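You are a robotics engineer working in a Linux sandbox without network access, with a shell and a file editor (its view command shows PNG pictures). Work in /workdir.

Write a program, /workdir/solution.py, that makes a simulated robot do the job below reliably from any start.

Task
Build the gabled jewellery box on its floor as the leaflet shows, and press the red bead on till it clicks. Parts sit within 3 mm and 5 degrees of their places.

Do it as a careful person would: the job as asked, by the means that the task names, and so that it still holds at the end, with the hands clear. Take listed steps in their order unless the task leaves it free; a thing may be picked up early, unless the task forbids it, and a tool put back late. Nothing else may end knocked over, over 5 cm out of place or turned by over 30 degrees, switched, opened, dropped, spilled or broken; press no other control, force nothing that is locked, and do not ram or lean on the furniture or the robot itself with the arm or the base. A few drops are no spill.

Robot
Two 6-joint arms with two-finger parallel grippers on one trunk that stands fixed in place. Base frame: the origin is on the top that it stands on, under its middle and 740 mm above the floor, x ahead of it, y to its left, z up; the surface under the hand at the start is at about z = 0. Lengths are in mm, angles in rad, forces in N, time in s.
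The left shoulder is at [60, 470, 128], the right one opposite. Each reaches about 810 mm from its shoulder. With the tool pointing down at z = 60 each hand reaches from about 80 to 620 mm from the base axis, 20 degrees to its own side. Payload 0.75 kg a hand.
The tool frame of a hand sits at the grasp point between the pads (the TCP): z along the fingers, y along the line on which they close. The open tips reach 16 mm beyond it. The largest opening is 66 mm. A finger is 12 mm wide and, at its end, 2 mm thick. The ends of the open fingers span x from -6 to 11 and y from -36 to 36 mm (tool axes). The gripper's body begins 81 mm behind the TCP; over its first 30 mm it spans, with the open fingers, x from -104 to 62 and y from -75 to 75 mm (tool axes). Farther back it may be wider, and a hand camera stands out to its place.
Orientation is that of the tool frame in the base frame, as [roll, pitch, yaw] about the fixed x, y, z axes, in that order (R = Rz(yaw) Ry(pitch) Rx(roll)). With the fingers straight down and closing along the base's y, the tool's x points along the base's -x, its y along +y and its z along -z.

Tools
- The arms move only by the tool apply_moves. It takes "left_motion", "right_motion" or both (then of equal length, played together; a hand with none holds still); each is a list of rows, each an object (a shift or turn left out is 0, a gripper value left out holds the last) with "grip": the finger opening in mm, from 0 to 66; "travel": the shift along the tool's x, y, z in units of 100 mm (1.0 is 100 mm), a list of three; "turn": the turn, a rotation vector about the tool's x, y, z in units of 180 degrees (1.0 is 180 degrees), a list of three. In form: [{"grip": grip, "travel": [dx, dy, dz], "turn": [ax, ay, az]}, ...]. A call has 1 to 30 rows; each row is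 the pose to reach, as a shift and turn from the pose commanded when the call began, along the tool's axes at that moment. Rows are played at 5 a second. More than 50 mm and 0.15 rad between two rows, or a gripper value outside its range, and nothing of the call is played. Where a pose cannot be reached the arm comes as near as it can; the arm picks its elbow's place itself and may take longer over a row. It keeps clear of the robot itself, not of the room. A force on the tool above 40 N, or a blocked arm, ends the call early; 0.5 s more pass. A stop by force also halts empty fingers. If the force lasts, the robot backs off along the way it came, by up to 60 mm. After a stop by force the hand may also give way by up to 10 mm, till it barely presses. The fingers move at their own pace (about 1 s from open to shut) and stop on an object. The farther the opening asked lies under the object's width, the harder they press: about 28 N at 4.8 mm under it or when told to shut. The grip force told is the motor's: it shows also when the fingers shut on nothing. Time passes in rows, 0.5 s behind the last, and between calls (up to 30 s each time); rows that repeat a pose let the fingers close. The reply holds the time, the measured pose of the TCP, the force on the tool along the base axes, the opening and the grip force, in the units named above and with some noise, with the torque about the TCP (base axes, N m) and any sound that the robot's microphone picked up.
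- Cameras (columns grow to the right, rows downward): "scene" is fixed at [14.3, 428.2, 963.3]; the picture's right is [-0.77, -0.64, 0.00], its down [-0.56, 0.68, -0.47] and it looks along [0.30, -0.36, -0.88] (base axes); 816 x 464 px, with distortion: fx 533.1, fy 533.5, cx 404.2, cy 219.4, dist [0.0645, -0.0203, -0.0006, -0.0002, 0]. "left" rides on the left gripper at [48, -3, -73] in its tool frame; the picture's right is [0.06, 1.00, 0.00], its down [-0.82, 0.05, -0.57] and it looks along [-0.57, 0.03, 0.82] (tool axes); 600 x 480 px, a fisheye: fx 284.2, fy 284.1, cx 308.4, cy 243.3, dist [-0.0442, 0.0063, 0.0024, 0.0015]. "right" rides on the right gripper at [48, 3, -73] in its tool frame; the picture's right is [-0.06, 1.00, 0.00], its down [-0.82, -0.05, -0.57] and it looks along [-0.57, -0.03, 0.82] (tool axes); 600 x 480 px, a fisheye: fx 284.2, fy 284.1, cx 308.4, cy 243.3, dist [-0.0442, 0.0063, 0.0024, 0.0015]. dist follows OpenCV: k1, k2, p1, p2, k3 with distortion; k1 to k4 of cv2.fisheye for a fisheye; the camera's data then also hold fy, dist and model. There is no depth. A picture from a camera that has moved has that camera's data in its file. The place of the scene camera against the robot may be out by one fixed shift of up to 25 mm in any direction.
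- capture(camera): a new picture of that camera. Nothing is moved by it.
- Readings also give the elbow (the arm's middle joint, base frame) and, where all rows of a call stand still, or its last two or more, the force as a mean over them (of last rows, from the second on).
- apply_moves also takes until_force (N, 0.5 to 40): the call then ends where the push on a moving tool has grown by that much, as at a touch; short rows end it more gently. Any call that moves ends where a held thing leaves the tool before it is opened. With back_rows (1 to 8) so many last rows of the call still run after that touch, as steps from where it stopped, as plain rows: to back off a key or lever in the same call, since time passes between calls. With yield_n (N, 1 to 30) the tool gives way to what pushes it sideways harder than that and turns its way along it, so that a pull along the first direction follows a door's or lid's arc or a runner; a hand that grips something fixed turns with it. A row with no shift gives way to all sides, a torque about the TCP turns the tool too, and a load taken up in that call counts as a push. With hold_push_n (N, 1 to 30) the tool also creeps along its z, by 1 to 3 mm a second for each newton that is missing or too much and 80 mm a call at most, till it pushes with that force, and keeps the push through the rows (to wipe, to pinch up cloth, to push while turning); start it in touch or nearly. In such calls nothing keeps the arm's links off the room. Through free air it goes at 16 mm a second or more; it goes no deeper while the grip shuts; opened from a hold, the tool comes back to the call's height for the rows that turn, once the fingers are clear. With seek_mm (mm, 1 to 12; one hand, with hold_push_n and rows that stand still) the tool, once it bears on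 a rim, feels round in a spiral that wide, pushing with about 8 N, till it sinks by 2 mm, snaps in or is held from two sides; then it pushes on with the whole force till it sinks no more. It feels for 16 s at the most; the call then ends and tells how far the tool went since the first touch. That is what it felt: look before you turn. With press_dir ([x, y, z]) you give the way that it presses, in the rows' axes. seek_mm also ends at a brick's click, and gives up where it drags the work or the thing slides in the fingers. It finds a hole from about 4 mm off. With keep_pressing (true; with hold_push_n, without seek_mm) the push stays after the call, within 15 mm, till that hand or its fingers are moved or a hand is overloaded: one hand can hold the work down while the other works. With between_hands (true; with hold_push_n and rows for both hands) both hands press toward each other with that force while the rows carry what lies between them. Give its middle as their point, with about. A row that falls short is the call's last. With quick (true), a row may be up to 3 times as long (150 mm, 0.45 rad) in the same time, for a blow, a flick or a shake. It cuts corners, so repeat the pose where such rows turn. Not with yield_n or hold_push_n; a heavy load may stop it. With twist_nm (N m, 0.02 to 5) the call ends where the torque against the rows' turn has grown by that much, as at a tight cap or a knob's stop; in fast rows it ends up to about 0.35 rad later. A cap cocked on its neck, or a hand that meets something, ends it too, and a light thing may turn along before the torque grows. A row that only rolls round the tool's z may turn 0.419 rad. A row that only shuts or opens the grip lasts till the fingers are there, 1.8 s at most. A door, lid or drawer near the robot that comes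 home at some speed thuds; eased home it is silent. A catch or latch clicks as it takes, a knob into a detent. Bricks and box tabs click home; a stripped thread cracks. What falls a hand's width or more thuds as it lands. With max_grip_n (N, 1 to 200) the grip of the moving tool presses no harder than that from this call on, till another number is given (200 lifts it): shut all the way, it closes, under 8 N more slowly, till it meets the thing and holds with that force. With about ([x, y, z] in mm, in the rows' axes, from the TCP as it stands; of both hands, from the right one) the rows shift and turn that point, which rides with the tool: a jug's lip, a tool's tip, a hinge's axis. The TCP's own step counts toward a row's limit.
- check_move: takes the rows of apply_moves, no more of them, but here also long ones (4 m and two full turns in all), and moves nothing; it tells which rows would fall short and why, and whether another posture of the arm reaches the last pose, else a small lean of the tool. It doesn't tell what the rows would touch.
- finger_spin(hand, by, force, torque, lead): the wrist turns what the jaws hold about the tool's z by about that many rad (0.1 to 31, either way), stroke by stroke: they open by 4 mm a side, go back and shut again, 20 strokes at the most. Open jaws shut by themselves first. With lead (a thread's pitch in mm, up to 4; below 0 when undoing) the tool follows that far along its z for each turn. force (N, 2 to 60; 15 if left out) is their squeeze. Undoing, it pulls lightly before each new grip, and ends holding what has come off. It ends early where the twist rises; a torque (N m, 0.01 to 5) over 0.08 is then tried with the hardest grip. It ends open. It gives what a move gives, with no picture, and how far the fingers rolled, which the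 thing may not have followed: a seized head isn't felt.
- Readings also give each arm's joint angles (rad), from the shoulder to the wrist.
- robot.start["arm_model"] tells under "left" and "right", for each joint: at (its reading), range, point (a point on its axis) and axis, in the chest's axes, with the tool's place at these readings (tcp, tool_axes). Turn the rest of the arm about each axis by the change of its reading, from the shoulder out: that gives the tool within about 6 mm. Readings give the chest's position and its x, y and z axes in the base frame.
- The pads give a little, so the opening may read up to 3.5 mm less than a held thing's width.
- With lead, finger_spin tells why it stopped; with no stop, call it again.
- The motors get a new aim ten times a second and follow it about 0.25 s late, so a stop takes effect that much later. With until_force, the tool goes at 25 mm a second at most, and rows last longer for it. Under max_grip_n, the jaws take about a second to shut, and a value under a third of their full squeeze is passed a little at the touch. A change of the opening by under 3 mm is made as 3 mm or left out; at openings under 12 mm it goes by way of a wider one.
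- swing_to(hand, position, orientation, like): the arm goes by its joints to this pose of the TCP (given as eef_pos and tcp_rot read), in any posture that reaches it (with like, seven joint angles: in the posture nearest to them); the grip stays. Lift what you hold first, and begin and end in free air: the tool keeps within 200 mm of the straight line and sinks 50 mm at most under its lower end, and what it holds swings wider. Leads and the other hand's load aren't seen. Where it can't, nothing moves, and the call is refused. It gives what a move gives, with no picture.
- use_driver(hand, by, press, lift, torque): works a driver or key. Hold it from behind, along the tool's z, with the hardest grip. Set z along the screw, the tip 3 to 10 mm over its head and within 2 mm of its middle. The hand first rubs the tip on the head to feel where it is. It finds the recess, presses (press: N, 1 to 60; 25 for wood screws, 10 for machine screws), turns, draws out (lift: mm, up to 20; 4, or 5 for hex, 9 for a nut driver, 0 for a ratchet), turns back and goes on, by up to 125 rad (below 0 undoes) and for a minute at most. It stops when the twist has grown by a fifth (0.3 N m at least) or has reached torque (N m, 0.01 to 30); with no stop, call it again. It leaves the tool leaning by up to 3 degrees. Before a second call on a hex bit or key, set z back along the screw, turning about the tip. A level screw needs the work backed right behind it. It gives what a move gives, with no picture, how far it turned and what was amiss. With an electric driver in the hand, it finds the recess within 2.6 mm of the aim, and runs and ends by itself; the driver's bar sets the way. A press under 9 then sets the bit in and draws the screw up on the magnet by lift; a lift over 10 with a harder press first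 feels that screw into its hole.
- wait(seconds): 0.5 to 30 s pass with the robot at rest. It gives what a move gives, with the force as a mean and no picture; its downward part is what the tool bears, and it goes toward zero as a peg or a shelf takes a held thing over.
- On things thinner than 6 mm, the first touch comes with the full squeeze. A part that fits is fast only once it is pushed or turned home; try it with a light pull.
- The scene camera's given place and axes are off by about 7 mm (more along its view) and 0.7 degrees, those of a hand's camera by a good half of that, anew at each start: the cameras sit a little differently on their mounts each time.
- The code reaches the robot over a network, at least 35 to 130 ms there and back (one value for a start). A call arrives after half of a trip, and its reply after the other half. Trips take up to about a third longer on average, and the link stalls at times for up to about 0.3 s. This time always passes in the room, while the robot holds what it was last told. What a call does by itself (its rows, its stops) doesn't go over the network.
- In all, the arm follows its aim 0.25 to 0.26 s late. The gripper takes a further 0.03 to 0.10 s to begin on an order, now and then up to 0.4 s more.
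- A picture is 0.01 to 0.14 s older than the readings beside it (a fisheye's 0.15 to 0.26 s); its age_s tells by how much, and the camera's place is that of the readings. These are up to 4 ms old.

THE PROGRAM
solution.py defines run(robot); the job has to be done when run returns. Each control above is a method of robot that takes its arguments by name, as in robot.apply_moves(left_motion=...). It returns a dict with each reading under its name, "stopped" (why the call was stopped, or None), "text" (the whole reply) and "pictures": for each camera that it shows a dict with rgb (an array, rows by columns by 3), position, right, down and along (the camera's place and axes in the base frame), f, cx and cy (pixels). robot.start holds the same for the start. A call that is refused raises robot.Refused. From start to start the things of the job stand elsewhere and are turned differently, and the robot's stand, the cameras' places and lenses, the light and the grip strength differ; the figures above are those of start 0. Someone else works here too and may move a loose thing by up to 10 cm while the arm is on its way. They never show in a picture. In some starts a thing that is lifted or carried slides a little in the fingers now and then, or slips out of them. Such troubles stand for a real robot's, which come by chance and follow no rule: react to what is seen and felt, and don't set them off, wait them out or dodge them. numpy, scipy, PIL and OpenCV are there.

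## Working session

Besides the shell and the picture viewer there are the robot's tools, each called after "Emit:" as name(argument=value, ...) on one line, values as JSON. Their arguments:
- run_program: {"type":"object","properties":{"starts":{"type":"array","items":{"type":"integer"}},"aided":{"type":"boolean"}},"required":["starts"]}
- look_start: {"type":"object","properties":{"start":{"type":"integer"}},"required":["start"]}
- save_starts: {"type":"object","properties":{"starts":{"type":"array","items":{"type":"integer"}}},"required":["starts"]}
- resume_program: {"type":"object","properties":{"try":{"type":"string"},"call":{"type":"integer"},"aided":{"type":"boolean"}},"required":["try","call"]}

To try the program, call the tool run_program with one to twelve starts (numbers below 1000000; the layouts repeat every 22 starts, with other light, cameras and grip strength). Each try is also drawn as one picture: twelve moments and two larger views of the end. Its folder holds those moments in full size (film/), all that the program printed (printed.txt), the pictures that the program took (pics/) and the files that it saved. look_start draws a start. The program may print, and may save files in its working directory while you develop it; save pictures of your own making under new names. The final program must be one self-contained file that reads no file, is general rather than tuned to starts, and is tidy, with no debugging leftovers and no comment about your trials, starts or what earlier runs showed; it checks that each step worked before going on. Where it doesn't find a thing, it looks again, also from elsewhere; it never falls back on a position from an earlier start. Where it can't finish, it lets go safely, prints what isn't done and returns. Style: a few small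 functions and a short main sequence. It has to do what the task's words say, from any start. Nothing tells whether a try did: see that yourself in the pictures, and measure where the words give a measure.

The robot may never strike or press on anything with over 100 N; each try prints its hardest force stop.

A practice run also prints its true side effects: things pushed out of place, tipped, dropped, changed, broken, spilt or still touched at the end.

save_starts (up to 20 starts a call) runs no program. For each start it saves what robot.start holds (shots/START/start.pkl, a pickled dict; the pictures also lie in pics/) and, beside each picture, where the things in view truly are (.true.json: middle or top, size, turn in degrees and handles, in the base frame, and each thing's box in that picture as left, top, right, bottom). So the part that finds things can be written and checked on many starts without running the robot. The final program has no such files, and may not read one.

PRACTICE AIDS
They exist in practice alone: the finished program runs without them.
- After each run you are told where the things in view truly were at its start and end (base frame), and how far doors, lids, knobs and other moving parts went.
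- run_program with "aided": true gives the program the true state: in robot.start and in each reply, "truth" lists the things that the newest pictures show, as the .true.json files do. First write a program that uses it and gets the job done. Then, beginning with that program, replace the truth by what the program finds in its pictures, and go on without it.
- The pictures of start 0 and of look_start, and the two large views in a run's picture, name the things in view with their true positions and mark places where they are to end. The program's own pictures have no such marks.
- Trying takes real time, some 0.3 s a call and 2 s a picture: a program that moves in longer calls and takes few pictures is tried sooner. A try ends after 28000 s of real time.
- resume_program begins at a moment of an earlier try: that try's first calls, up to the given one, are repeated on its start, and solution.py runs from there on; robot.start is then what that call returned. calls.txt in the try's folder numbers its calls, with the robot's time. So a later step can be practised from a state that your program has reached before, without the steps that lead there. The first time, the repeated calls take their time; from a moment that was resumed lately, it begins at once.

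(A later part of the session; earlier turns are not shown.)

```bash
cd /workdir; cp -r src old/src_f; cat src/10_geom.py src/20_kit.py
```

```text
"""Builds the gabled jewellery box and presses its bead on.

The world frame is that of the kit: its origin lies on the table under the middle of the box's floor.
Each arm calibrates itself against the kit, and each part is measured in the fingers by both hand
cameras before it is put in. Lengths are in mm, angles in rad unless they are named degrees.
"""
import contextlib
import functools
import itertools

import cv2
import numpy as np
from numpy.linalg import inv, norm
from scipy.ndimage import gaussian_filter
from scipy.optimize import least_squares
from scipy.sparse.csgraph import dijkstra
from scipy.spatial import ConvexHull, cKDTree
from scipy.spatial.transform import Rotation

X, Y, Z = np.eye(3)
SIGNS = (-1, 1)
RANDOM = np.random.default_rng(0)


# ---------------------------------------------------------------- poses

def pose(R=np.eye(3), p=(0., 0., 0.)):
    R, p = np.asarray(R), np.asarray(p)
    T = np.zeros(np.broadcast_shapes(R.shape[:-2], p.shape[:-1]) + (4, 4))
    T[..., :3, :3], T[..., :3, 3], T[..., 3, 3] = R, p, 1
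    return T


def shifted(T, d):
    return pose(p=d) @ T


def spin(vector):
    vector = np.array(vector, float)
    return Rotation.from_rotvec(vector.reshape(-1, 3)).as_matrix().reshape(vector.shape + (3,))


def turn(axis, degrees):
    angle, cross = np.radians(degrees)[..., None, None], np.cross(np.eye(3), axis)
    return np.eye(3) + np.sin(angle) * cross + (1 - np.cos(angle)) * (cross @ cross)


def twist(x):
    """The pose for a shift and a rotation vector."""
    x = np.asarray(x, float)
    return pose(spin(x[..., 3:]), x[..., :3])


def untwist(T):
    vector = Rotation.from_matrix(T[..., :3, :3].reshape(-1, 3, 3)).as_rotvec()
    return np.concatenate([T[..., :3, 3], vector.reshape(T.shape[:-2] + (3,))], -1)


def apply(T, points):
    return points @ np.swapaxes(T[..., :3, :3], -1, -2) + T[..., None, :3, 3]


def unit(v):
    return v / (norm(v, axis=-1, keepdims=True) + 1e-12)


def thinned(points, spacing):
    return points[np.unique((points / spacing).round(), axis=0, return_index=True)[1]]


def some_of(items, most):
    return items[::len(items) // most + 1]


def farthest_first(points, count):
    """Indices of some points, each as far as can be from those before it."""
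    order, gaps = [], np.full(len(points), np.inf)
    for _ in range(count):
        order.append(gaps.argmax())
        gaps = np.minimum(gaps, norm(points - points[order[-1]], axis=1))
    return order


def gap_between(A, B):
    """Distance and angle in degrees between two poses."""
    x = untwist(inv(A) @ B)
    return norm(x[..., :3], axis=-1), np.degrees(norm(x[..., 3:], axis=-1))


def between(A, B, shares):
    """Poses along the straight way from A to B."""
    x = np.multiply.outer(shares, untwist(inv(A) @ B))
    return A @ twist(x)


def pointing(azimuth, tilt):
    """A tool's axes, tilted from straight down toward an azimuth, with its camera underneath (degrees)."""
    return turn(Z, azimuth) @ turn(Y, -np.asarray(tilt)) @ np.diag([-1., 1., -1.])


# ---------------------------------------------------------------- shapes

MATERIALS = {'table': [(170, 172, 170), (170, 172, 170)], 'blue': [(84, 100, 114), (50, 42, 34)],
             'brown': [(138, 90, 60), (48, 25, 14)], 'pale': [(215, 188, 145), (118, 86, 52)],
             'red': [(165, 66, 56), (88, 30, 27)], 'dark': [(28, 22, 19), (10, 7, 6)],
             'felt': [(52, 13, 12), (40, 10, 9)], 'pine': [(170, 142, 112), (76, 62, 46)],
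             'band': [(195, 135, 100), (108, 56, 31)], 'ivory': [(238, 228, 198), (170, 148, 110)],
             'ruby': [(135, 36, 33), (105, 27, 25)],
             'paper': [(170, 172, 170), (170, 172, 170)], 'ignored': [(35, 35, 33), (35, 35, 33)],
             'glare': [(190, 70, 65), (70, 16, 15)]}
KIND = {name: i for i, name in enumerate(MATERIALS)}
TOP_COLOURS, SIDE_COLOURS = np.swapaxes(np.array(list(MATERIALS.values()), float), 0, 1)


def shade(kind, normal):
    """The colour that a material shows on a face with this normal."""
    up = np.clip(normal[..., 2:], 0, 1)
    return up * TOP_COLOURS[kind] + (1 - up) * SIDE_COLOURS[kind]


def block(*spans):
    """Corners of a block; a single number stands for a span from minus to plus that much."""
    return np.array(list(itertools.product(*[(-a, a) if np.isscalar(a) else a for a in spans])), float)


def lathe(*rings, sides=16):
    a = np.arange(sides) * 2 * np.pi / sides
    return np.vstack([np.c_[r * np.cos(a), r * np.sin(a), np.full(sides, z)] for r, z in rings])


def join(*corners):
    return np.vstack(corners)


class Shape:
    """A union of convex solids, each given as (material, corners)."""

    def __init__(self, solids, spacing=2.5):
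        self.corners = np.vstack([corners for _, corners in solids])
        self.low, self.high = self.corners.min(0), self.corners.max(0)
        planes, kinds, edges, self.first, done = [], [], [], [], 0
        for material, corners in solids:
            faces = ConvexHull(corners).equations
            faces = faces[np.unique(faces.round(4) + 0., axis=0, return_index=True)[1]]
            on = np.abs(corners @ faces[:, :3].T + faces[:, 3]) < 1e-3
            for i, j in itertools.combinations(range(len(corners)), 2):
                shared = np.flatnonzero(on[i] & on[j])
                if len(shared) == 2:
                    edges.append((done + i, done + j, *(len(planes) + shared)))
            self.first.append(len(planes))
            done += len(corners)
            kinds += [KIND[material]] * len(faces)
            planes += list(faces)
        self.planes, self.kinds, self.edges = np.array(planes), np.array(kinds), np.array(edges)
        self.solid = np.searchsorted(self.first, np.arange(len(planes)), 'right') - 1
        self.points, self.faces = self.skin(solids, spacing)
        self.spread = farthest_first(self.points, 200)
        self.centred, self.material = pose(p=-(self.low + self.high) / 2), np.bincount(self.kinds[self.faces]).argmax()

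    def skin(self, solids, spacing):
        """Points spread evenly over the outer surface, and the faces that they lie on."""
        points, faces = [], []
        for f, plane in enumerate(self.planes):
            corners = solids[self.solid[f]][1]
            rim = corners[np.abs(corners @ plane[:3] + plane[3]) < 1e-3]
            centre = rim.mean(0)
            axes = np.linalg.svd(rim - centre)[2][:2]
            flat = (rim - centre) @ axes.T
            steps = [np.linspace(a + 0.2, b - 0.2, int((b - a) / spacing) + 2) for a, b in zip(flat.min(0), flat.max(0))]
            grid = np.stack(np.meshgrid(*steps), -1).reshape(-1, 2) @ axes + centre
            own = self.planes[self.solid == self.solid[f]]
            grid = grid[(grid @ own[:, :3].T + own[:, 3]).max(1) < 0.01]
            grid = grid[self.depth(grid + 0.05 * plane[:3]) < 0]
            points.append(grid)
            faces += [f] * len(grid)
        return np.vstack(points), np.array(faces)

    def depth(self, points):
        """How deep points lie inside; negative outside."""
        heights = self.planes[:, :3] @ points.T + self.planes[:, 3:]
        return -np.maximum.reduceat(heights, self.first).min(0)

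    def cast(self, origin, rays):
        """Distance and face at which rays from one point first meet the shape."""
        distance, face = np.full(len(rays), np.inf), np.zeros(len(rays), int)
        with np.errstate(divide='ignore', invalid='ignore'):
            a, b = (self.low - origin) / rays, (self.high - origin) / rays
            near = np.flatnonzero(np.maximum(np.minimum(a, b).max(1), 0) < np.maximum(a, b).min(1))
            if len(near):
                slope = self.planes[:, :3] @ rays[near].T
                t = -(self.planes[:, :3] @ origin + self.planes[:, 3])[:, None] / slope
                entries = np.where(slope < 0, t, -np.inf)
                enter = np.maximum.reduceat(entries, self.first)
                leave = np.minimum.reduceat(np.where(slope >= 0, t, np.inf), self.first)
                enter = np.where((enter < leave) & (enter > 0), enter, np.inf)
                distance[near] = enter.min(0)
                face[near] = np.where(self.solid[:, None] == enter.argmin(0), entries, -np.inf).argmax(0)
        return distance, face


class Part:
    def __init__(self, kind, shape, T):
        self.kind, self.shape, self.T = kind, shape, T

    def points(self):
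        return apply(self.T, self.shape.points)

    def middle(self):
        return (self.T @ inv(self.shape.centred))[:3, 3]


# ---------------------------------------------------------------- the kit

BOARD_TOP, FLOOR_TOP, FRAME_FOOT = 12., 28., 104.
BOARD_X, BOARD_Y = (-165, 135), (-420, 420)
CORNERS = [(i * 41., j * 80.) for j in SIGNS for i in (1, -1)]
HOLDERS = {'post': [(x, 382) for x in (-79, -21, 37, 95)],
           'long wall': [(-75, -205), (-133, -205)],
           'short wall': [(-75, -352), (-133, -352)],
           'gable': [(-5, -352), (70, -352)]}


def board_solids():
    solids = [('blue', block(BOARD_X, BOARD_Y, (0, BOARD_TOP))), ('brown', block(56, 95, (12, FLOOR_TOP)))]
    solids += [('dark', block(5, 5, (27, 28.02)) + [x, y, 0]) for x, y in CORNERS]
    for s in SIGNS:
        solids += [('pine', block((s * 56.5, s * 65.5), 66.5, (12, 20))),
                   ('pine', block(39.4, (s * 95.5, s * 104.5), (12, 20)))]
    sizes = {'post': (11, 11), 'long wall': (8.8, 60), 'short wall': (8.8, 28.4), 'gable': (8.8, 21.4)}
    for kind, places in HOLDERS.items():
        solids += [('pine', block(*sizes[kind], (12, 23)) + [x, y, 0]) for x, y in places]
    return solids


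def post_solids():
    """The origin lies under the shoulder; the grooves face -x and +y."""
    z = (0, 76)
    body = [block((-4, 8), (-8, 4), z), block((-8, -4), (-8, -3.25), z), block((3.25, 8), (4, 8), z),
            block((-8, -3.25), (3.25, 8), z)]
    return [('brown', corners) for corners in body] + [
        ('dark', block((-4.02, -3), 3.25, (0.1, 75.9))), ('dark', block(3.25, (3, 4.02), (0.1, 75.9))),
        ('pale', lathe((3, 76), (3, 82), (2, 83))),
        ('pale', join(block(4.4, 4.4, (-10, 0)), block(3.4, 3.4, (-11,))))]


def frame_solids():
    solids = [('brown', block(57, 95, (0, 8))), ('pale', block(8, 59, (8, 24)))]
    solids += [('dark', block(4, 4, (7, 8.02)) + [x, y, 0]) for x, y in CORNERS]
    for s in SIGNS:
        solids += [('brown', block((s * 57, s * 51.7), 95, (8, 14.6))),
                   ('dark', block(16, (s * 59, s * 65), (7, 8.02))),
                   ('pale', block(12, (s * 65, s * 71), (8, 17)))]
        solids += [('brown', block((s * 51.7, s * 42), (e * 89, e * 95), (8, 14.6))) for e in SIGNS]
    return solids


def wall_solids(half):
    return [('pale', block(2.5, half, (0, 75)))] + [('band', block(2.52, half - 0.1, z)) for z in ((0.1, 5.5), (69.7, 74.9))]


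def gable_solids():
    """The origin lies under the shoulder."""
    def plate(half, eave):
        return np.array([(s * half, y, z) for s in SIGNS for y, z in
                         [(43.5, 0), (43.5, eave), (3, 40.5 + eave), (-3, 40.5 + eave), (-43.5, eave), (-43.5, 0)]])
    return [('band', plate(2.5, 4.2)), ('pale', plate(2.52, 0.2)),
            ('pale', lathe((2.45, 44), (2.45, 57.3), (1.8, 58.3))), ('pale', block(2.5, 15, (-6.7, 0)))]


def panel_solids():
    """The eave, and the dormer's window, lie toward -x."""
    dormer = np.array([(x, y, z) for y in (-11, 11) for x, z in [(-17, 5), (22.7, 5), (2.9, 25)]])
    window = np.array([(x + d, y, x + 22.3) for x in (-12, -2) for y in (-6, 6) for d in (0, 1)])
    return [('red', block(31, 88, (0, 5))), ('pale', dormer), ('dark', window)]


def insert_solids():
    solids = [('felt', block(36, 70, (0.1, 3))), ('brown', block(3.5, 66.7, (3, 52)))]
    for s in SIGNS:
        solids += [('pale', block((s * 37, s * 33.2), 70.5, (0, 26))),
                   ('pale', block(33.2, (s * 70.5, s * 66.7), (0, 26)))]
    return solids


def beam_solids():
    return [('brown', block(8.5, 88, (0, 10.6))), ('ivory', lathe((2.5, 10.6), (2.5, 20), (1.8, 21)))] + [
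        ('dark', block(3, 3, (-0.02, 10.62)) + [0, s * 62, 0]) for s in SIGNS]


def bead_solids():
    """The glossy top shows glare rather than its colour."""
    return [('ruby', lathe((6, 0), (8, 2.4), (8, 12), (4.9, 15.4), sides=24)), ('glare', lathe((4.9, 15.4), (4.4, 16)))]


SHAPES = {'board': Shape(board_solids(), 4), 'post': Shape(post_solids()), 'frame': Shape(frame_solids()),
          'long wall': Shape(wall_solids(75)), 'short wall': Shape(wall_solids(36)),
          'gable': Shape(gable_solids()), 'panel': Shape(panel_solids()), 'insert': Shape(insert_solids()),
          'beam': Shape(beam_solids()), 'bead': Shape(bead_solids(), 1.5),
          'leaflet': Shape([('paper', join(block((0, 150), 212, (0,)), block((150,), 212, (268,))))], 9)}
UNDERSIDES = {'post': [X, -X, Y, -Y], 'long wall': [X], 'short wall': [X], 'gable': [X], 'insert': [-Z, X, Y],
              'frame': [-Z, Z], 'panel': [-Z, (0.58, 0, 0.81), (-0.51, 0, 0.86)], 'beam': [-Z, X, Z], 'bead': [-Z, X]}
QUARTERS = pose(turn(Z, np.arange(0, 360, 90)))
TWINS = {'panel': QUARTERS[2:3], 'beam': [pose(turn(Y, 180), 10.6 * Z)],
         'short wall': [pose(turn(X, 90), (0, 37.5, 37.5))],
         'post': [*QUARTERS[1:], *pose(turn(X, 180), 76 * Z) @ QUARTERS]}
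STEADY = ('insert', 'frame', 'panel', 'beam', 'bead')
PLATES = ('long wall', 'short wall', 'gable')


def attitudes(kind):
    """Turns that leave a part lying steadily on a level top."""
    return [Rotation.align_vectors([-Z], [down])[0].as_matrix() for down in UNDERSIDES[kind]]


def at(x, y, z, degrees=0):
    return pose(turn(Z, degrees), (x, y, z))


def new_part(kind, T):
    return Part(kind, SHAPES[kind], T)


def ground(points):
    """Height of the table, the board or the floor under points."""
    x, y = points[..., 0], points[..., 1]
    on_board = (BOARD_X[0] < x) & (x < BOARD_X[1]) & (BOARD_Y[0] < y) & (y < BOARD_Y[1])
    return np.where((abs(x) < 56) & (abs(y) < 95), FLOOR_TOP, BOARD_TOP * on_board)


def standing_parts():
    """The board, the leaflet, and the parts that stand in the board's holders."""
    heights = {'post': 24, 'long wall': 12, 'short wall': 12, 'gable': 18.7}
    held = [new_part(kind, at(x, y, heights[kind])) for kind, places in HOLDERS.items() for x, y in places]
    return [new_part('board', pose()), new_part('leaflet', at(155, 0, 0))] + held


# ---------------------------------------------------------------- the gripper

FINGER = Shape([('ignored', join(block((-3.5, 8), (0, 3), (16,)), block((-23, 33), (2.5, 28), (-58,)))),
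                ('ignored', block((-24, 33), (2.5, 30), (-85, -58)))], 4)
PALM = Shape([('ignored', block((-30, 32), 72, (-120, -75))), ('ignored', block((-104, -30), 26, (-135, -81))),
              ('ignored', block((32, 62), 11, (-100, -76))), ('ignored', block(32, 32, (-230, -120)))], 6)


def hand_parts(tool, gap):
    return [Part('robot', FINGER, tool @ pose(np.diag([1., s, 1.]), (0, s * gap / 2, 0))) for s in SIGNS] + [
        Part('robot', PALM, tool)]


# ---------------------------------------------------------------- the leaflet

SEATS = {'post': [(0, 0, 78)], 'frame': [(0, -62, 8), (0, 62, 8)], 'gable': [(0, 0, 58)], 'beam': [(0, 0, 21)]}
PLAY = {'post': (0.4, 0.4, 0.2, 0.003, 0.003, 0.03), 'frame': (1, 1, 0.3, 0.004, 0.004, 0.012),
        'gable': (0.8, 0.8, 0.3, 0.005, 0.02, 0.015), 'beam': (1.5, 1.5, 1, 0.01, 0.04, 0.02)}
FITS = {'post': (4, -11, 1, 6), 'long wall': (75, 0, 0.6, 0), 'short wall': (36, 0, 0.6, 0), 'insert': (70, 0, 0.9, 0),
        'frame': (80, 0, 0.9, 5), 'gable': (15, -6.7, 0.8, 6), 'panel': (88, 0, 1, 0), 'beam': (62, 0, 0.7, 5),
        'bead': (3, 0, 0.8, 5)}


class Step:
    """One part's place. It enters from depth above it, between or onto the parts of the supporting steps."""

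    def __init__(self, kind, T, depth, supports=(), turns=(0, 180)):
        self.kind, self.depth, self.supports, self.part, self.seat = kind, depth, supports, None, None
        self.goals = np.array([T @ at(0, 0, 0, degrees) for degrees in turns])
        if kind.endswith('wall'):
            self.goals = np.vstack([self.goals, self.goals @ pose(turn(X, 180), 75 * Z)])
        half, level, self.slack, self.stir = FITS[kind]
        self.foot = apply(T, np.array([(0, s * half, level) for s in SIGNS]))
        self.efforts = self.searches = self.misfits = 0

    def props(self):
        """The supporting parts, each with its pose at rest and the spread of that pose."""
        return {step.part: (step.seat, PLAY[step.kind]) for step in self.supports}

    def misses(self, part, T):
        """The ways from the two ends of a part's foot to where they lie in pose T."""
        foot = apply(inv(self.nearest_goal(T)), self.foot)
        return apply(T, foot) - apply(part.T, foot)

    def offset(self):
        """The level shift and turn by which the supports' seats lie off their places."""
        if not self.supports:
            return pose()
        seats = [(np.array(SEATS[step.kind], float), step) for step in self.supports]
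        wanted = np.vstack([apply(step.nearest_goal(step.part.T), points) for points, step in seats]) @ [1, 1j, 0]
        found = np.vstack([apply(step.part.T, points) for points, step in seats]) @ [1, 1j, 0]
        angle = np.angle(np.vdot(wanted - wanted.mean(), found - found.mean()))
        shift = found.mean() - wanted.mean() * np.exp(1j * angle)
        return at(shift.real, shift.imag, 0, np.degrees(angle))

    def nearest_goal(self, T):
        return self.goals[gap_between(T, self.goals)[1].argmin()]

    def goals_for(self, part):
        return self.nearest_goal(part.T)[None] if self.has_entered(part) else self.goals

    def place(self, part):
        """Where a part belongs on the supports as they stand."""
        return self.offset() @ self.nearest_goal(part.T)

    def is_over(self, part, aside, above):
        """Whether a part is no farther than this from its way in, and no higher than this over the entry."""
        misses = self.misses(part, self.place(part))
        upright = gap_between(part.T, self.place(part))[1] < 20
        return upright and norm(misses[:, :2], axis=1).max() < aside and -misses[:, 2].min() < self.depth + above

    def has_entered(self, part):
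        return self.is_over(part, 4, -2.2)


def instructions():
    posts = [Step('post', at(x, y, FLOOR_TOP, degrees), 11, turns=[0])
             for (x, y), degrees in zip(CORNERS, (0, -90, 90, 180))]
    walls = [Step('long wall', at(x, 0, FLOOR_TOP), 76, posts[k::2]) for k, x in enumerate((41, -41))]
    walls += [Step('short wall', at(0, y, FLOOR_TOP, 90), 76, posts[k:k + 2]) for k, y in ((2, 80), (0, -80))]
    insert = Step('insert', at(0, 0, FLOOR_TOP), 83, posts)
    frame = Step('frame', at(0, 0, FRAME_FOOT), 8, posts)
    gables = [Step('gable', at(0, y, FRAME_FOOT + 8, 90), 17, [frame]) for y in (62, -62)]
    slope = pose(turn(Y, -45), (-25.3, 0, FRAME_FOOT + 29.9))
    panels = [Step('panel', at(0, 0, 0, degrees) @ slope, 8, [frame], [0]) for degrees in (180, 0)]
    beam = Step('beam', at(0, 0, FRAME_FOOT + 55.9), 9.5, gables)
    bead = Step('bead', at(0, 0, FRAME_FOOT + 67.9), 9, [beam], range(0, 360, 30))
    return posts + walls + [insert, frame] + gables + panels + [beam, bead]
```

```bash
cd /workdir; cat src/30_vision.py
```

```text
# ---------------------------------------------------------------- pictures

def features(rgb):
    """Two hues and a damped brightness, on a log scale."""
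    r, g, b = np.moveaxis(np.log(np.asarray(rgb, np.float32) + 10), -1, 0)
    return np.stack([r - b, 2 * g - r - b, 0.1 * (r + g + b)], -1)


def picture_pose(picture):
    axes = np.array([picture['right'], picture['down'], picture['along']]).T
    return pose(Rotation.from_matrix(axes).as_matrix(), picture['position'])


class View:
    """A fisheye picture, the camera's pose with its spread (mm, rad), and the hands that are in the way."""

    def __init__(self, picture, T, spread, hands):
        self.rgb = picture['rgb'].astype(np.float32)
        self.focus = np.array([picture['f'], picture['fy']])
        self.centre = np.array([picture['cx'], picture['cy']])
        self.lens = np.r_[picture['dist'][::-1], 1]
        self.T, self.expected, self.spread, self.hands = T, T, np.repeat(spread, 3), hands
        self.size = np.array(self.rgb.shape[1::-1])

    def project(self, points):
        """Pixels of points in the camera's frame."""
        r = norm(points[..., :2], axis=-1, keepdims=True) + 1e-9
        angle = np.arctan2(r, points[..., 2:])
        return self.centre + self.focus * points[..., :2] / r * angle * np.polyval(self.lens, np.minimum(angle ** 2, 2))

    def rays(self, pixels):
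        """Directions in the world of the rays through pixels."""
        flat = (pixels - self.centre) / self.focus
        angle = r = norm(flat, axis=-1, keepdims=True) + 1e-9
        for _ in range(5):
            angle = r / np.polyval(self.lens, angle ** 2)
        return np.concatenate([flat / r * np.sin(angle), np.cos(angle)], -1) @ self.T[:3, :3].T

    def pixels(self, points):
        return self.project((points - self.T[:3, 3]) @ self.T[:3, :3])

    def colours(self, pixels):
        return cv2.remap(self.rgb, pixels.astype(np.float32), None, cv2.INTER_LINEAR)

    def shows(self, pixels):
        inside = ((pixels > 5) & (pixels < self.size - 6)).all(-1)
        return inside & (norm(pixels - self.size / 2, axis=-1) < 288)

    def trace(self, parts, pixels):
        return trace(parts + self.hands, self.T[:3, 3], self.rays(pixels))


def trace(parts, origin, rays):
    """Distance, material and normal of what rays meet; the table if no part."""
    distance = origin[2] / np.maximum(-rays[:, 2], 0.02)
    kind, normal = np.zeros(len(rays), int), np.tile(Z, (len(rays), 1))
    for part in parts:
        R = part.T[:3, :3]
        reach, face = part.shape.cast((origin - part.T[:3, 3]) @ R, rays @ R)
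        hit = reach < distance
        distance[hit], kind[hit] = reach[hit], part.shape.kinds[face[hit]]
        normal[hit] = part.shape.planes[face[hit], :3] @ R.T
    return distance, kind, normal


def surface(parts, spots):
    """Height of what lies uppermost at some spots."""
    rays = unit(spots * [1, 1, 0] - 1e5 * Z)
    return 1e5 + trace(parts, 1e5 * Z, rays)[0] * rays[:, 2]


# ---------------------------------------------------------------- fitting edges

def outline_points(view, part, spacing):
    """Points along a part's silhouette and creases, in its frame, with their edges' directions."""
    shape, eye = part.shape, (inv(part.T) @ view.T)[:3, 3]
    front = shape.planes[:, :3] @ eye + shape.planes[:, 3] > 0
    one, other = shape.edges[:, 2], shape.edges[:, 3]
    sharp = (shape.planes[one, :3] * shape.planes[other, :3]).sum(1) < 0.8
    edges = shape.edges[(front[one] ^ front[other]) | (front[one] & front[other] & sharp)]
    a, b = shape.corners[edges[:, 0]], shape.corners[edges[:, 1]]
    angle = norm(unit(a - eye) - unit(b - eye), axis=1)
    counts = np.clip(np.round(angle * view.focus[0] / spacing), 1, 60).astype(int)
    edge = np.repeat(np.arange(len(edges)), counts)
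    share = (np.arange(len(edge)) - (np.cumsum(counts) - counts)[edge] + 0.5) / counts[edge]
    return a[edge] + share[:, None] * (b - a)[edge], unit(b - a)[edge]


def expected_edges(view, parts, used, free):
    """Where the model foretells a visible step in colour, and the colours on its two sides."""
    found = [outline_points(view, part, 3 if part in free else 6) for part in used]
    owner = np.repeat(np.arange(len(used)), [len(points) for points, _ in found])
    local = np.vstack([points for points, _ in found])
    world = np.vstack([apply(part.T, points) for part, (points, _) in zip(used, found)])
    along = np.vstack([ways @ part.T[:3, :3].T for part, (_, ways) in zip(used, found)])
    pixel = view.pixels(world)
    seen = view.shows(pixel) & (norm(world - view.T[:3, 3], axis=1) > 35)
    owner, local, world, along, pixel = owner[seen], local[seen], world[seen], along[seen], pixel[seen]
    across = unit(view.pixels(world + 0.05 * along) - pixel)[:, ::-1] * [-1, 1]
    distance, kind, normal = view.trace(parts, np.vstack([pixel + k * across for k in (-0.05, 0.05, -2, 2)]))
    colour = features(shade(kind, normal)).reshape(4, -1, 3)
    good = np.abs(distance.reshape(4, -1)[:2].min(0) - norm(world - view.T[:3, 3], axis=1)) < 1
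    good &= norm(colour[1] - colour[0], axis=1) > 0.12
    good &= (np.abs(colour[:2] - colour[2:]).sum(2) < 0.07).all(0)
    good &= kind.reshape(4, -1).max(0) < np.where(owner < len(used) - len(free), KIND['paper'], KIND['ignored'])
    edges = dict(owner=owner, local=local, pixel=pixel, across=across, before=colour[0], after=colour[1])
    return {name: values[good] for name, values in edges.items()}


def find_edges(view, edges, reach):
    """Searches across each foretold edge for its step in colour; adds the pixel found and a weight."""
    half, across = 6, edges['across']
    offsets = np.arange(-reach - 3, reach + 3.01, 0.5)
    profile = 0
    for k in (-2, 0, 2):
        where = (edges['pixel'] + k * across[:, ::-1] * [1, -1])[:, None] + offsets[:, None] * across[:, None]
        profile = profile + view.colours(where) / 3
    total = np.concatenate([0 * profile[:, :1], np.cumsum(profile, 1)], 1)
    c = np.arange(half, len(offsets) - half)
    before = (total[:, c - 1] - total[:, c - half]) / (half - 1)
    after = (total[:, c + half + 1] - total[:, c + 2]) / (half - 1)
    seen_before, seen_after = features(before), features(after)
    step = (edges['after'] - edges['before'])[:, None]
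    strength = ((seen_after - seen_before) * step).sum(2) / (step * step).sum(2)
    miss = (seen_before - edges['before'][:, None]) ** 2 + (seen_after - edges['after'][:, None]) ** 2
    score = np.clip(strength, 0, 1.5) * np.exp(-miss @ [4, 4, 2] - 0.3 * (offsets[c] / reach) ** 2)
    rows, best = np.arange(len(score)), score.argmax(1)
    slope = ((profile[:, 2:] - profile[:, :-2]) * (after - before)[rows, best][:, None]).sum(2)
    place = offsets[c][best]
    for _ in range(3):
        weight = np.maximum(slope, 0) ** 2 * np.exp(-0.3 * (offsets[1:-1] - place[:, None]) ** 2) + 1e-9
        place = weight @ offsets[1:-1] / weight.sum(1)
    edges['found'] = edges['pixel'] + place[:, None] * across
    edges['weight'] = np.clip((score[rows, best] - 0.1) / 0.3, 0, 1)


def edge_errors(view, edges, used, frames):
    """Pixel errors of the edges, and their slopes against the camera's pose and each free part's."""
    poses = np.array([part.T for part in used])[edges['owner']]
    world = np.einsum('nij,nj->ni', poses[:, :3, :3], edges['local']) + poses[:, :3, 3]
    seen = apply(inv(view.T), world)
    pixel = view.project(seen)
    pull = np.stack([((view.project(seen + 0.01 * e) - pixel) * edges['across']).sum(1) * 100 for e in (X, Y, Z)], 1)
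    slopes = [-np.c_[pull, np.cross(seen, pull)]]
    for part, frame in frames.items():
        own = pull @ view.T[:3, :3].T @ frame[:3, :3] * (edges['owner'] == used.index(part))[:, None]
        slopes.append(np.c_[own, np.cross(apply(inv(frame), world), own)])
    return ((pixel - edges['found']) * edges['across']).sum(1), np.hstack(slopes)


def fit(views, parts, free=None, reaches=(8, 5, 3), trusted=None):
    """Fits the cameras' poses, and those of the free parts, to the edges in the views.

    free maps a part to a frame and its spread along and about that frame's axes. Gives, for each free part,
    the share of its edges that were found where the fit puts them.
    """
    free = free or {}
    used = [part for part in (trusted or parts) if part not in free] + list(free)
    starts = {part: inv(frame) @ part.T for part, (frame, _) in free.items()}
    prior = np.concatenate([view.spread for view in views] + [spread for _, spread in free.values()]) ** -2.
    x = np.zeros((len(views) + len(free), 6))
    x[:len(views)] = [untwist(inv(view.expected) @ view.T) for view in views]
    frames = {part: frame for part, (frame, _) in free.items()}
    for reach in reaches:
        for view in views:
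            view.edges = expected_edges(view, parts, used, free)
            if len(view.edges['owner']):
                find_edges(view, view.edges, reach)
        for k in range(6):
            normal, pull = np.diag(prior), prior * x.ravel()
            for i, view in enumerate(views):
                view.information, view.edges['good'] = np.zeros((6, 6)), np.zeros(0, bool)
                if len(view.edges['owner']):
                    error, slopes = edge_errors(view, view.edges, used, frames)
                    weight = 0.5 * view.edges['weight'] / (1 + (error / max(0.8, reach / 2 * 0.75 ** k)) ** 2) ** 2
                    own = np.r_[6 * i:6 * i + 6, 6 * len(views):x.size]
                    normal[np.ix_(own, own)] += (slopes.T * weight) @ slopes
                    pull[own] += slopes.T @ (weight * error)
                    still = weight * (view.edges['owner'] < len(used) - len(free))
                    view.information = (slopes[:, :6].T * still) @ slopes[:, :6]
                    view.edges['good'] = (np.abs(error) < 1.2) & (view.edges['weight'] > 0.25)
            x -= np.linalg.solve(normal, pull).reshape(-1, 6)
            for view, row in zip(views, x):
                view.T = view.expected @ twist(row)
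            for part, row in zip(free, x[len(views):]):
                frames[part] = free[part][0] @ twist(row)
                part.T = frames[part] @ starts[part]
    for view in views:
        view.match = view.edges['good'].sum() / (len(view.edges['good']) + 20)
    owner, good = (np.concatenate([view.edges[name] for view in views]) for name in ('owner', 'good'))
    return [good[owner == used.index(part)].sum() / ((owner == used.index(part)).sum() + 5) for part in free]


def locate_camera(view, parts, tries):
    """Fits a camera whose pose is known only roughly, from ever farther guesses till the edges agree."""
    guess, best = view.T, (0, view.T)
    for k in range(tries):
        x = RANDOM.standard_normal(6) * [25, 15, 5, 0.03, 0.03, 0.03] * min(k, 1 + k / 15)
        view.T = pose(spin(x[3:]) @ guess[:3, :3], guess[:3, 3] + x[:3])
        fit([view], parts, reaches=(30, 20, 12, 8, 5))
        best = max(best, (view.match, view.T), key=lambda tried: tried[0])
        if view.match > 0.62:
            break
    view.T = best[1]
    fit([view], parts, reaches=(5, 3))


# ---------------------------------------------------------------- searching by colour

def likeness(seen, expected):
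    miss = (seen - expected) / np.float32([0.24, 0.16, 0.17])
    return np.log(np.exp(-0.5 * (miss * miss).sum(-1)) + 0.03)


class Evidence:
    """How much better a supposed surface explains the views' pixels than the known parts do."""

    STEP = 2

    def __init__(self, views, parts):
        self.views, self.parts, self.maps = views, list(parts), []
        for view in views:
            small = cv2.resize(view.rgb, None, fx=1 / self.STEP, fy=1 / self.STEP, interpolation=cv2.INTER_AREA)
            pixels = (np.indices(small.shape[:2]).reshape(2, -1)[::-1].T + 0.5) * self.STEP - 0.5
            distance, kind, normal = view.trace(parts, pixels)
            seen = features(small).reshape(-1, 3)
            known = np.where(kind >= KIND['paper'], np.nan, likeness(seen, features(shade(kind, normal))))
            self.maps.append((seen, view.rays(pixels), distance, known))

    def covered(self, part):
        """For each view: its maps, the pixels that a part would cover, and the part's distance and likeness there."""
        for view, (seen, rays, distance, known) in zip(self.views, self.maps):
            reach, kind, normal = trace([part], view.T[:3, 3], rays)
            hit = reach < distance
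            yield distance, known, hit, reach[hit], likeness(seen[hit], features(shade(kind[hit], normal[hit])))

    def gain(self, part):
        return sum(np.nansum(fitting - known[hit]) for _, known, hit, _, fitting in self.covered(part))

    def add(self, part):
        self.parts.append(part)
        for distance, known, hit, reach, fitting in self.covered(part):
            distance[hit], known[hit] = reach, fitting

    def sightings(self, points):
        """For each view: the colours at some points, how well the known parts explain them, and whether they are in sight."""
        for view, (seen, _, distance, known) in zip(self.views, self.maps):
            pixel, back = view.pixels(points), view.T[:3, 3] - points
            cell = np.clip(pixel + 0.5, 0, view.size - 1).astype(int) // self.STEP @ [1, view.size[0] // self.STEP]
            shown = view.shows(pixel) & (norm(back, axis=-1) < distance[cell] + 6) & np.isfinite(known[cell])
            yield seen[cell], np.nan_to_num(known[cell]), shown, back

    def weigh(self, points, kinds, normals):
        """The gain for each of some surface points, summed over the views by how large they would show it."""
        total, expected = 0, features(shade(kinds, normals))
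        for seen, known, shown, back in self.sightings(points):
            reach = norm(back, axis=-1)
            size = shown * np.maximum((back * normals).sum(-1), 0) / reach * np.minimum(250 / reach, 1)
            total = total + (likeness(seen, expected) - known) * size
        return total

    def haze(self, points, material):
        """The gain for each of some points if it lay within a material, whichever way that faces."""
        total, count, shades = np.zeros(len(points)), 2, features(shade(material, np.outer((0, 0.4, 1), Z)))
        for seen, known, shown, _ in self.sightings(points):
            total[shown] += np.max([likeness(seen[shown], each) for each in shades], 0) - known[shown]
            count = count + shown
        return total / count

    def score(self, shape, poses, count):
        some = shape.spread[:count]
        faces = shape.faces[some]
        normals = shape.planes[faces, :3] @ np.swapaxes(poses[:, :3, :3], 1, 2)
        return self.weigh(apply(poses, shape.points[some]), shape.kinds[faces], normals).mean(1)

    def climb(self, shape, frame, T, spread, rounds=8, tries=100):
        """The best pose near T by a random search that narrows; the spread is along and about a frame's axes."""
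        best, spread, own = np.zeros(6), np.array(spread, float), inv(frame) @ T
        for _ in range(rounds):
            x = best + spread * RANDOM.standard_normal((tries, 6))
            x[0] = best
            top = x[np.argsort(-self.score(shape, frame @ twist(x) @ own, 200))[:tries // 10]]
            best, spread = top[0], 0.5 * spread + 0.5 * top.std(0)
        return frame @ twist(best) @ own

    def likeliest(self, shape, poses, count):
        """The best few of some poses of a shape, each unlike the others."""
        scores, middles, found = self.score(shape, poses, 40), poses @ inv(shape.centred), []
        for _ in range(count):
            found.append(poses[scores.argmax()])
            away, turned = gap_between(middles[scores.argmax()], middles)
            scores[(away < 20) & (turned < 50)] = -np.inf
        return found

    def lying(self, kind, region):
        """The likeliest poses of a part that lies steadily on a level top."""
        shape, spots = SHAPES[kind], grid(region * [1, 1, 0], 3 if np.ptp(region[:, 0]) < 100 else 6).reshape(-1, 3)
        height = surface(self.parts, spots)
        spots = (spots + np.outer(height, Z))[(height < 30) | (kind == 'bead')]
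        spots, found = best_spread(spots, self.haze(spots + 7 * Z, shape.material)), []
        for attitude, count in zip(attitudes(kind) if len(spots) else [], (3, 2, 2, 2)):
            turns = pose(turn(Z, np.arange(0, 360, 15)) @ attitude) @ shape.centred
            poses = pose(p=spots - apply(turns[0], shape.corners)[:, 2].min() * Z)[:, None] @ turns
            found += self.likeliest(shape, poses.reshape(-1, 4, 4), count)
        return found

    def leaning(self, shape, region):
        """The likeliest poses of a shape that is turned in any way."""
        cell, radius = 6, norm(shape.high - shape.low) / 2 + 6
        cells = grid(region + np.outer(SIGNS, [radius] * 3), cell)
        points, haze = cells.reshape(-1, 3), np.full(cells.shape[:3], -3.)
        space = ((cells > TABLE[0] - [50, 50, 0]) & (cells < TABLE[1] + 50)).all(-1)
        haze[space] = self.haze(cells[space], shape.material)
        within = ((region[0] <= points) & (points <= region[1])).all(1)
        middles = best_spread(points[within], gaussian_filter(np.maximum(haze, 0), radius / 60).ravel()[within])
        turns = pose(Rotation.random(2000, RANDOM).as_matrix()) @ shape.centred
        strides = np.array(haze.strides) // haze.itemsize
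        offsets = (apply(turns, RANDOM.choice(shape.points, 40)) / cell).round().astype(int) @ strides
        scores = np.array([haze.take(offsets + k).mean(1) for k in ((middles - points[0]) / cell).round().astype(int) @ strides])
        i, k = np.unravel_index(np.argsort(-scores, None)[:3000], scores.shape)
        return self.likeliest(shape, pose(p=middles[i]) @ turns[k], 5)


TABLE = np.array([(-340, -410, 0), (240, 480, 190)])
NEARBY = np.outer(SIGNS, (18, 18, 18))


def grid(region, spacing):
    return np.stack(np.meshgrid(*[np.arange(a, b + 1, spacing) for a, b in region.T], indexing='ij'), -1).astype(float)


def best_spread(points, gains, count=260):
    """Those of some points that have the best gains, and an even choice of all that have a good gain."""
    points, good, spacing = points[np.argsort(-gains)], (gains > 0.5).sum(), 6
    while len(thinned(points[:good], spacing)) > count:
        spacing *= 1.1
    return np.vstack([points[:30], thinned(points[:good], spacing)])


def leaflet_pose(evidence):
    """The leaflet stands behind the board, where the views show the red picture that is printed on it."""
    picture = grid(np.array([(0, -196, 27), (0, -108, 80)]), 6).reshape(-1, 3) @ turn(Y, 29.4).T
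    places = grid(np.array([(146, -90, 0), (176, 90, 0)]), 3).reshape(-1, 3)
    gains = evidence.haze((places[:, None] + picture).reshape(-1, 3), KIND['red']).reshape(len(places), -1).mean(1)
    return pose(p=places[(gains - np.abs(places[:, 1]) / 1000).argmax()])


def own_frame(part):
    return pose(p=part.middle())


def sight_frame(view, part):
    """A frame in a part's middle whose z runs along the line of sight, where one view tells little."""
    return pose(Rotation.align_vectors([part.middle() - view.T[:3, 3]], [Z])[0].as_matrix(), part.middle())


def best_views(views, part, parts, count=5):
    """The views that show most of a part."""
    points = part.points()[::len(part.shape.points) // 60]

    def worth(view):
        pixel, reach = view.pixels(points), norm(points - view.T[:3, 3], axis=1)
        return ((view.shows(pixel) & (view.trace(parts, pixel)[0] > reach - 8)) / reach).sum()
    return sorted(views, key=worth)[-count:]


def plausibility(part, parts):
    """1 for a part that stands upright on something; less if it is overturned, 0 if it is buried or floats."""
    points = part.points()
    buried, gap = (ground(points) - points[:, 2]).max(), (points[:, 2] - surface(parts, points)).min()
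    return np.clip((5 - buried) / 2.5, 0, 1) * np.clip((8 - gap) / 4, 0, 1) * (1 if part.T[2, 2] > 0.9 else 0.97)


def likeliest_twin(part, worth):
    """A part, or one that is turned so as to look nearly the same, whichever is worth most."""
    return max([part] + [new_part(part.kind, part.T @ T) for T in TWINS.get(part.kind, ())], key=worth)


def search(kind, evidence, region):
    """Looks for a loose part of this kind; gives the best find and its share of matching edges."""
    shape = SHAPES[kind]
    spread = np.array((5, 5, 1, 0.002, 0.002, 0.3) if kind == 'bead' else (6, 6, 4, 0.12, 0.12, 0.12))

    def refined(T):
        part = new_part(kind, T)
        quality, = fit(best_views(evidence.views, part, evidence.parts), evidence.parts + [part],
                       {part: (own_frame(part), spread)}, (8, 5, 3))
        return evidence.gain(part) * plausibility(part, evidence.parts), quality, part

    def best_near(poses, *finds):
        finds += tuple(refined(evidence.climb(shape, own_frame(new_part(kind, T)), T, 1.3 * spread)) for T in poses)
        return max(finds, key=lambda find: find[0] * min(find[1], 0.7))

    find = best_near(evidence.lying(kind, region), (0, 0, new_part(kind, pose(p=region.mean(0)))))
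    if find[1] < 0.7 and kind != 'bead':
        find = best_near(evidence.leaning(shape, region), find)
    gain, quality, part = best_near([find[2].T] * 2, find)
    twin = likeliest_twin(part, lambda twin: evidence.gain(twin) * plausibility(twin, evidence.parts))
    if twin is not part:
        gain, quality, part = refined(twin.T)
    return part, quality if gain > 0 else 0


# ---------------------------------------------------------------- where a post's grooves are

POST_FACE = grid(np.array([(-8, -6, 6), (-8, 6, 70)]), 1)[0, :, ::2]


def groove_sign(view, T, others):
    """Up to 1 if the -x face of a post in pose T is darker along its middle, down to -1 if not; 0 if it is out of sight."""
    points = apply(T, POST_FACE)
    back, pixels = view.T[:3, 3] - points, view.pixels(points)
    free = view.trace(others, pixels.reshape(-1, 2))[0].reshape(points.shape[:2]) > norm(back, axis=-1) - 2
    shown = (free & view.shows(pixels) & (unit(back) @ T[:3, 0] < -0.35)).all(0)
    if shown.sum() < 6:
        return 0
    light = np.log(view.colours(pixels).sum(-1) + 20)[:, shown]
    contrast = np.median(light[[0, 1, -2, -1]].mean(0) - light[4:9].mean(0))
    width = np.abs((pixels[-1] - pixels[0])[shown] @ (unit(pixels[0, -1] - pixels[0, 0])[::-1] * [1, -1])).mean()
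    return np.clip((contrast - 0.26) / 0.15, -1, 1) * np.clip((width - 6) / 10, 0, 1)


def as_grooved(views, post, others):
    """A post's pose, turned about its length so that its grooves lie where the views show them."""
    signs = np.array([sum(groove_sign(view, T, others) for view in views) for T in post.T @ QUARTERS])
    return post.T @ QUARTERS[(signs + np.roll(signs, 1) + [0.3, 0, 0, 0]).argmax()]


# ---------------------------------------------------------------- how the bead lies

SPOKES = lathe((1, 0), sides=72)[:, :2]
BEAD_TURNS = [np.eye(3), turn(Y, 180), *(turn(Z, azimuth) @ turn(Y, tilt) for tilt in (90, 138) for azimuth in range(0, 360, 10))]


def off_centre(radii):
    """The shift that best explains the radii along the spokes, and what it and a common radius leave of them."""
    terms, weight = np.c_[SPOKES, np.ones(len(SPOKES))], np.ones(len(SPOKES))
    for _ in range(6):
        x = np.linalg.lstsq(terms * weight[:, None], radii * weight, rcond=None)[0]
        weight = 1 / np.hypot(0.3, radii - terms @ x)
    return x[:2], radii - terms @ x


def bead_outline(view, middle):
    """The bead's centre in a view, and the radii along the spokes at which its redness ends."""
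    centre, steps = view.pixels(middle), np.arange(6, 12.5, 0.1) * view.focus[0] / norm(view.T[:3, 3] - middle)
    radii = np.zeros(len(SPOKES))
    for _ in range(4):
        centre = centre + off_centre(radii)[0]
        redness = gaussian_filter(view.colours(centre + SPOKES[:, None] * steps[:, None]) @ (X - Y), (0, 2))
        fall = np.minimum(np.gradient(redness, axis=1), 0) ** 2
        weight = fall * np.exp(-0.2 * (steps - steps[fall.argmax(1), None]) ** 2) + 1e-9
        radii = weight @ steps / weight.sum(1)
    return centre, radii


def bead_match(view, centre, radii, bead):
    """Grows as an outline has a bead's shape, and as the bore, if it faces the view, looks darker than its rim."""
    middle = view.pixels(bead.middle())
    sides = ConvexHull(view.pixels(apply(bead.T, bead.shape.corners)) - middle).equations
    shift, rest = off_centre(radii - 1 / (SPOKES @ sides[:, :2].T / -sides[:, 2]).max(1))
    rings = view.pixels(apply(bead.T, lathe((1, 0), (4.6, 0), sides=8))) - middle + centre + shift
    bore, rim = view.colours(rings.reshape(2, 8, 2))[..., 0] + 5
    facing = bead.T[:3, 2] @ unit(bead.T[:3, 3] - view.T[:3, 3]) > 0.35
    return np.exp(-8 * rest ** 2).mean() + 0.4 * facing * np.clip(np.log(np.sort(rim)[1] / bore.mean()), -0.6, 0.6)


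def bead_as_it_lies(views, middle):
    """Upright or overturned, the bead looks nearly alike; close views tell which way it lies."""
    outlines = [(view, *bead_outline(view, middle)) for view in views]
    beads = [new_part('bead', pose(R, middle) @ SHAPES['bead'].centred) for R in BEAD_TURNS]
    return max(beads, key=lambda bead: np.mean([bead_match(*each, bead) for each in outlines]) + 0.06 * (bead is beads[0]))
```

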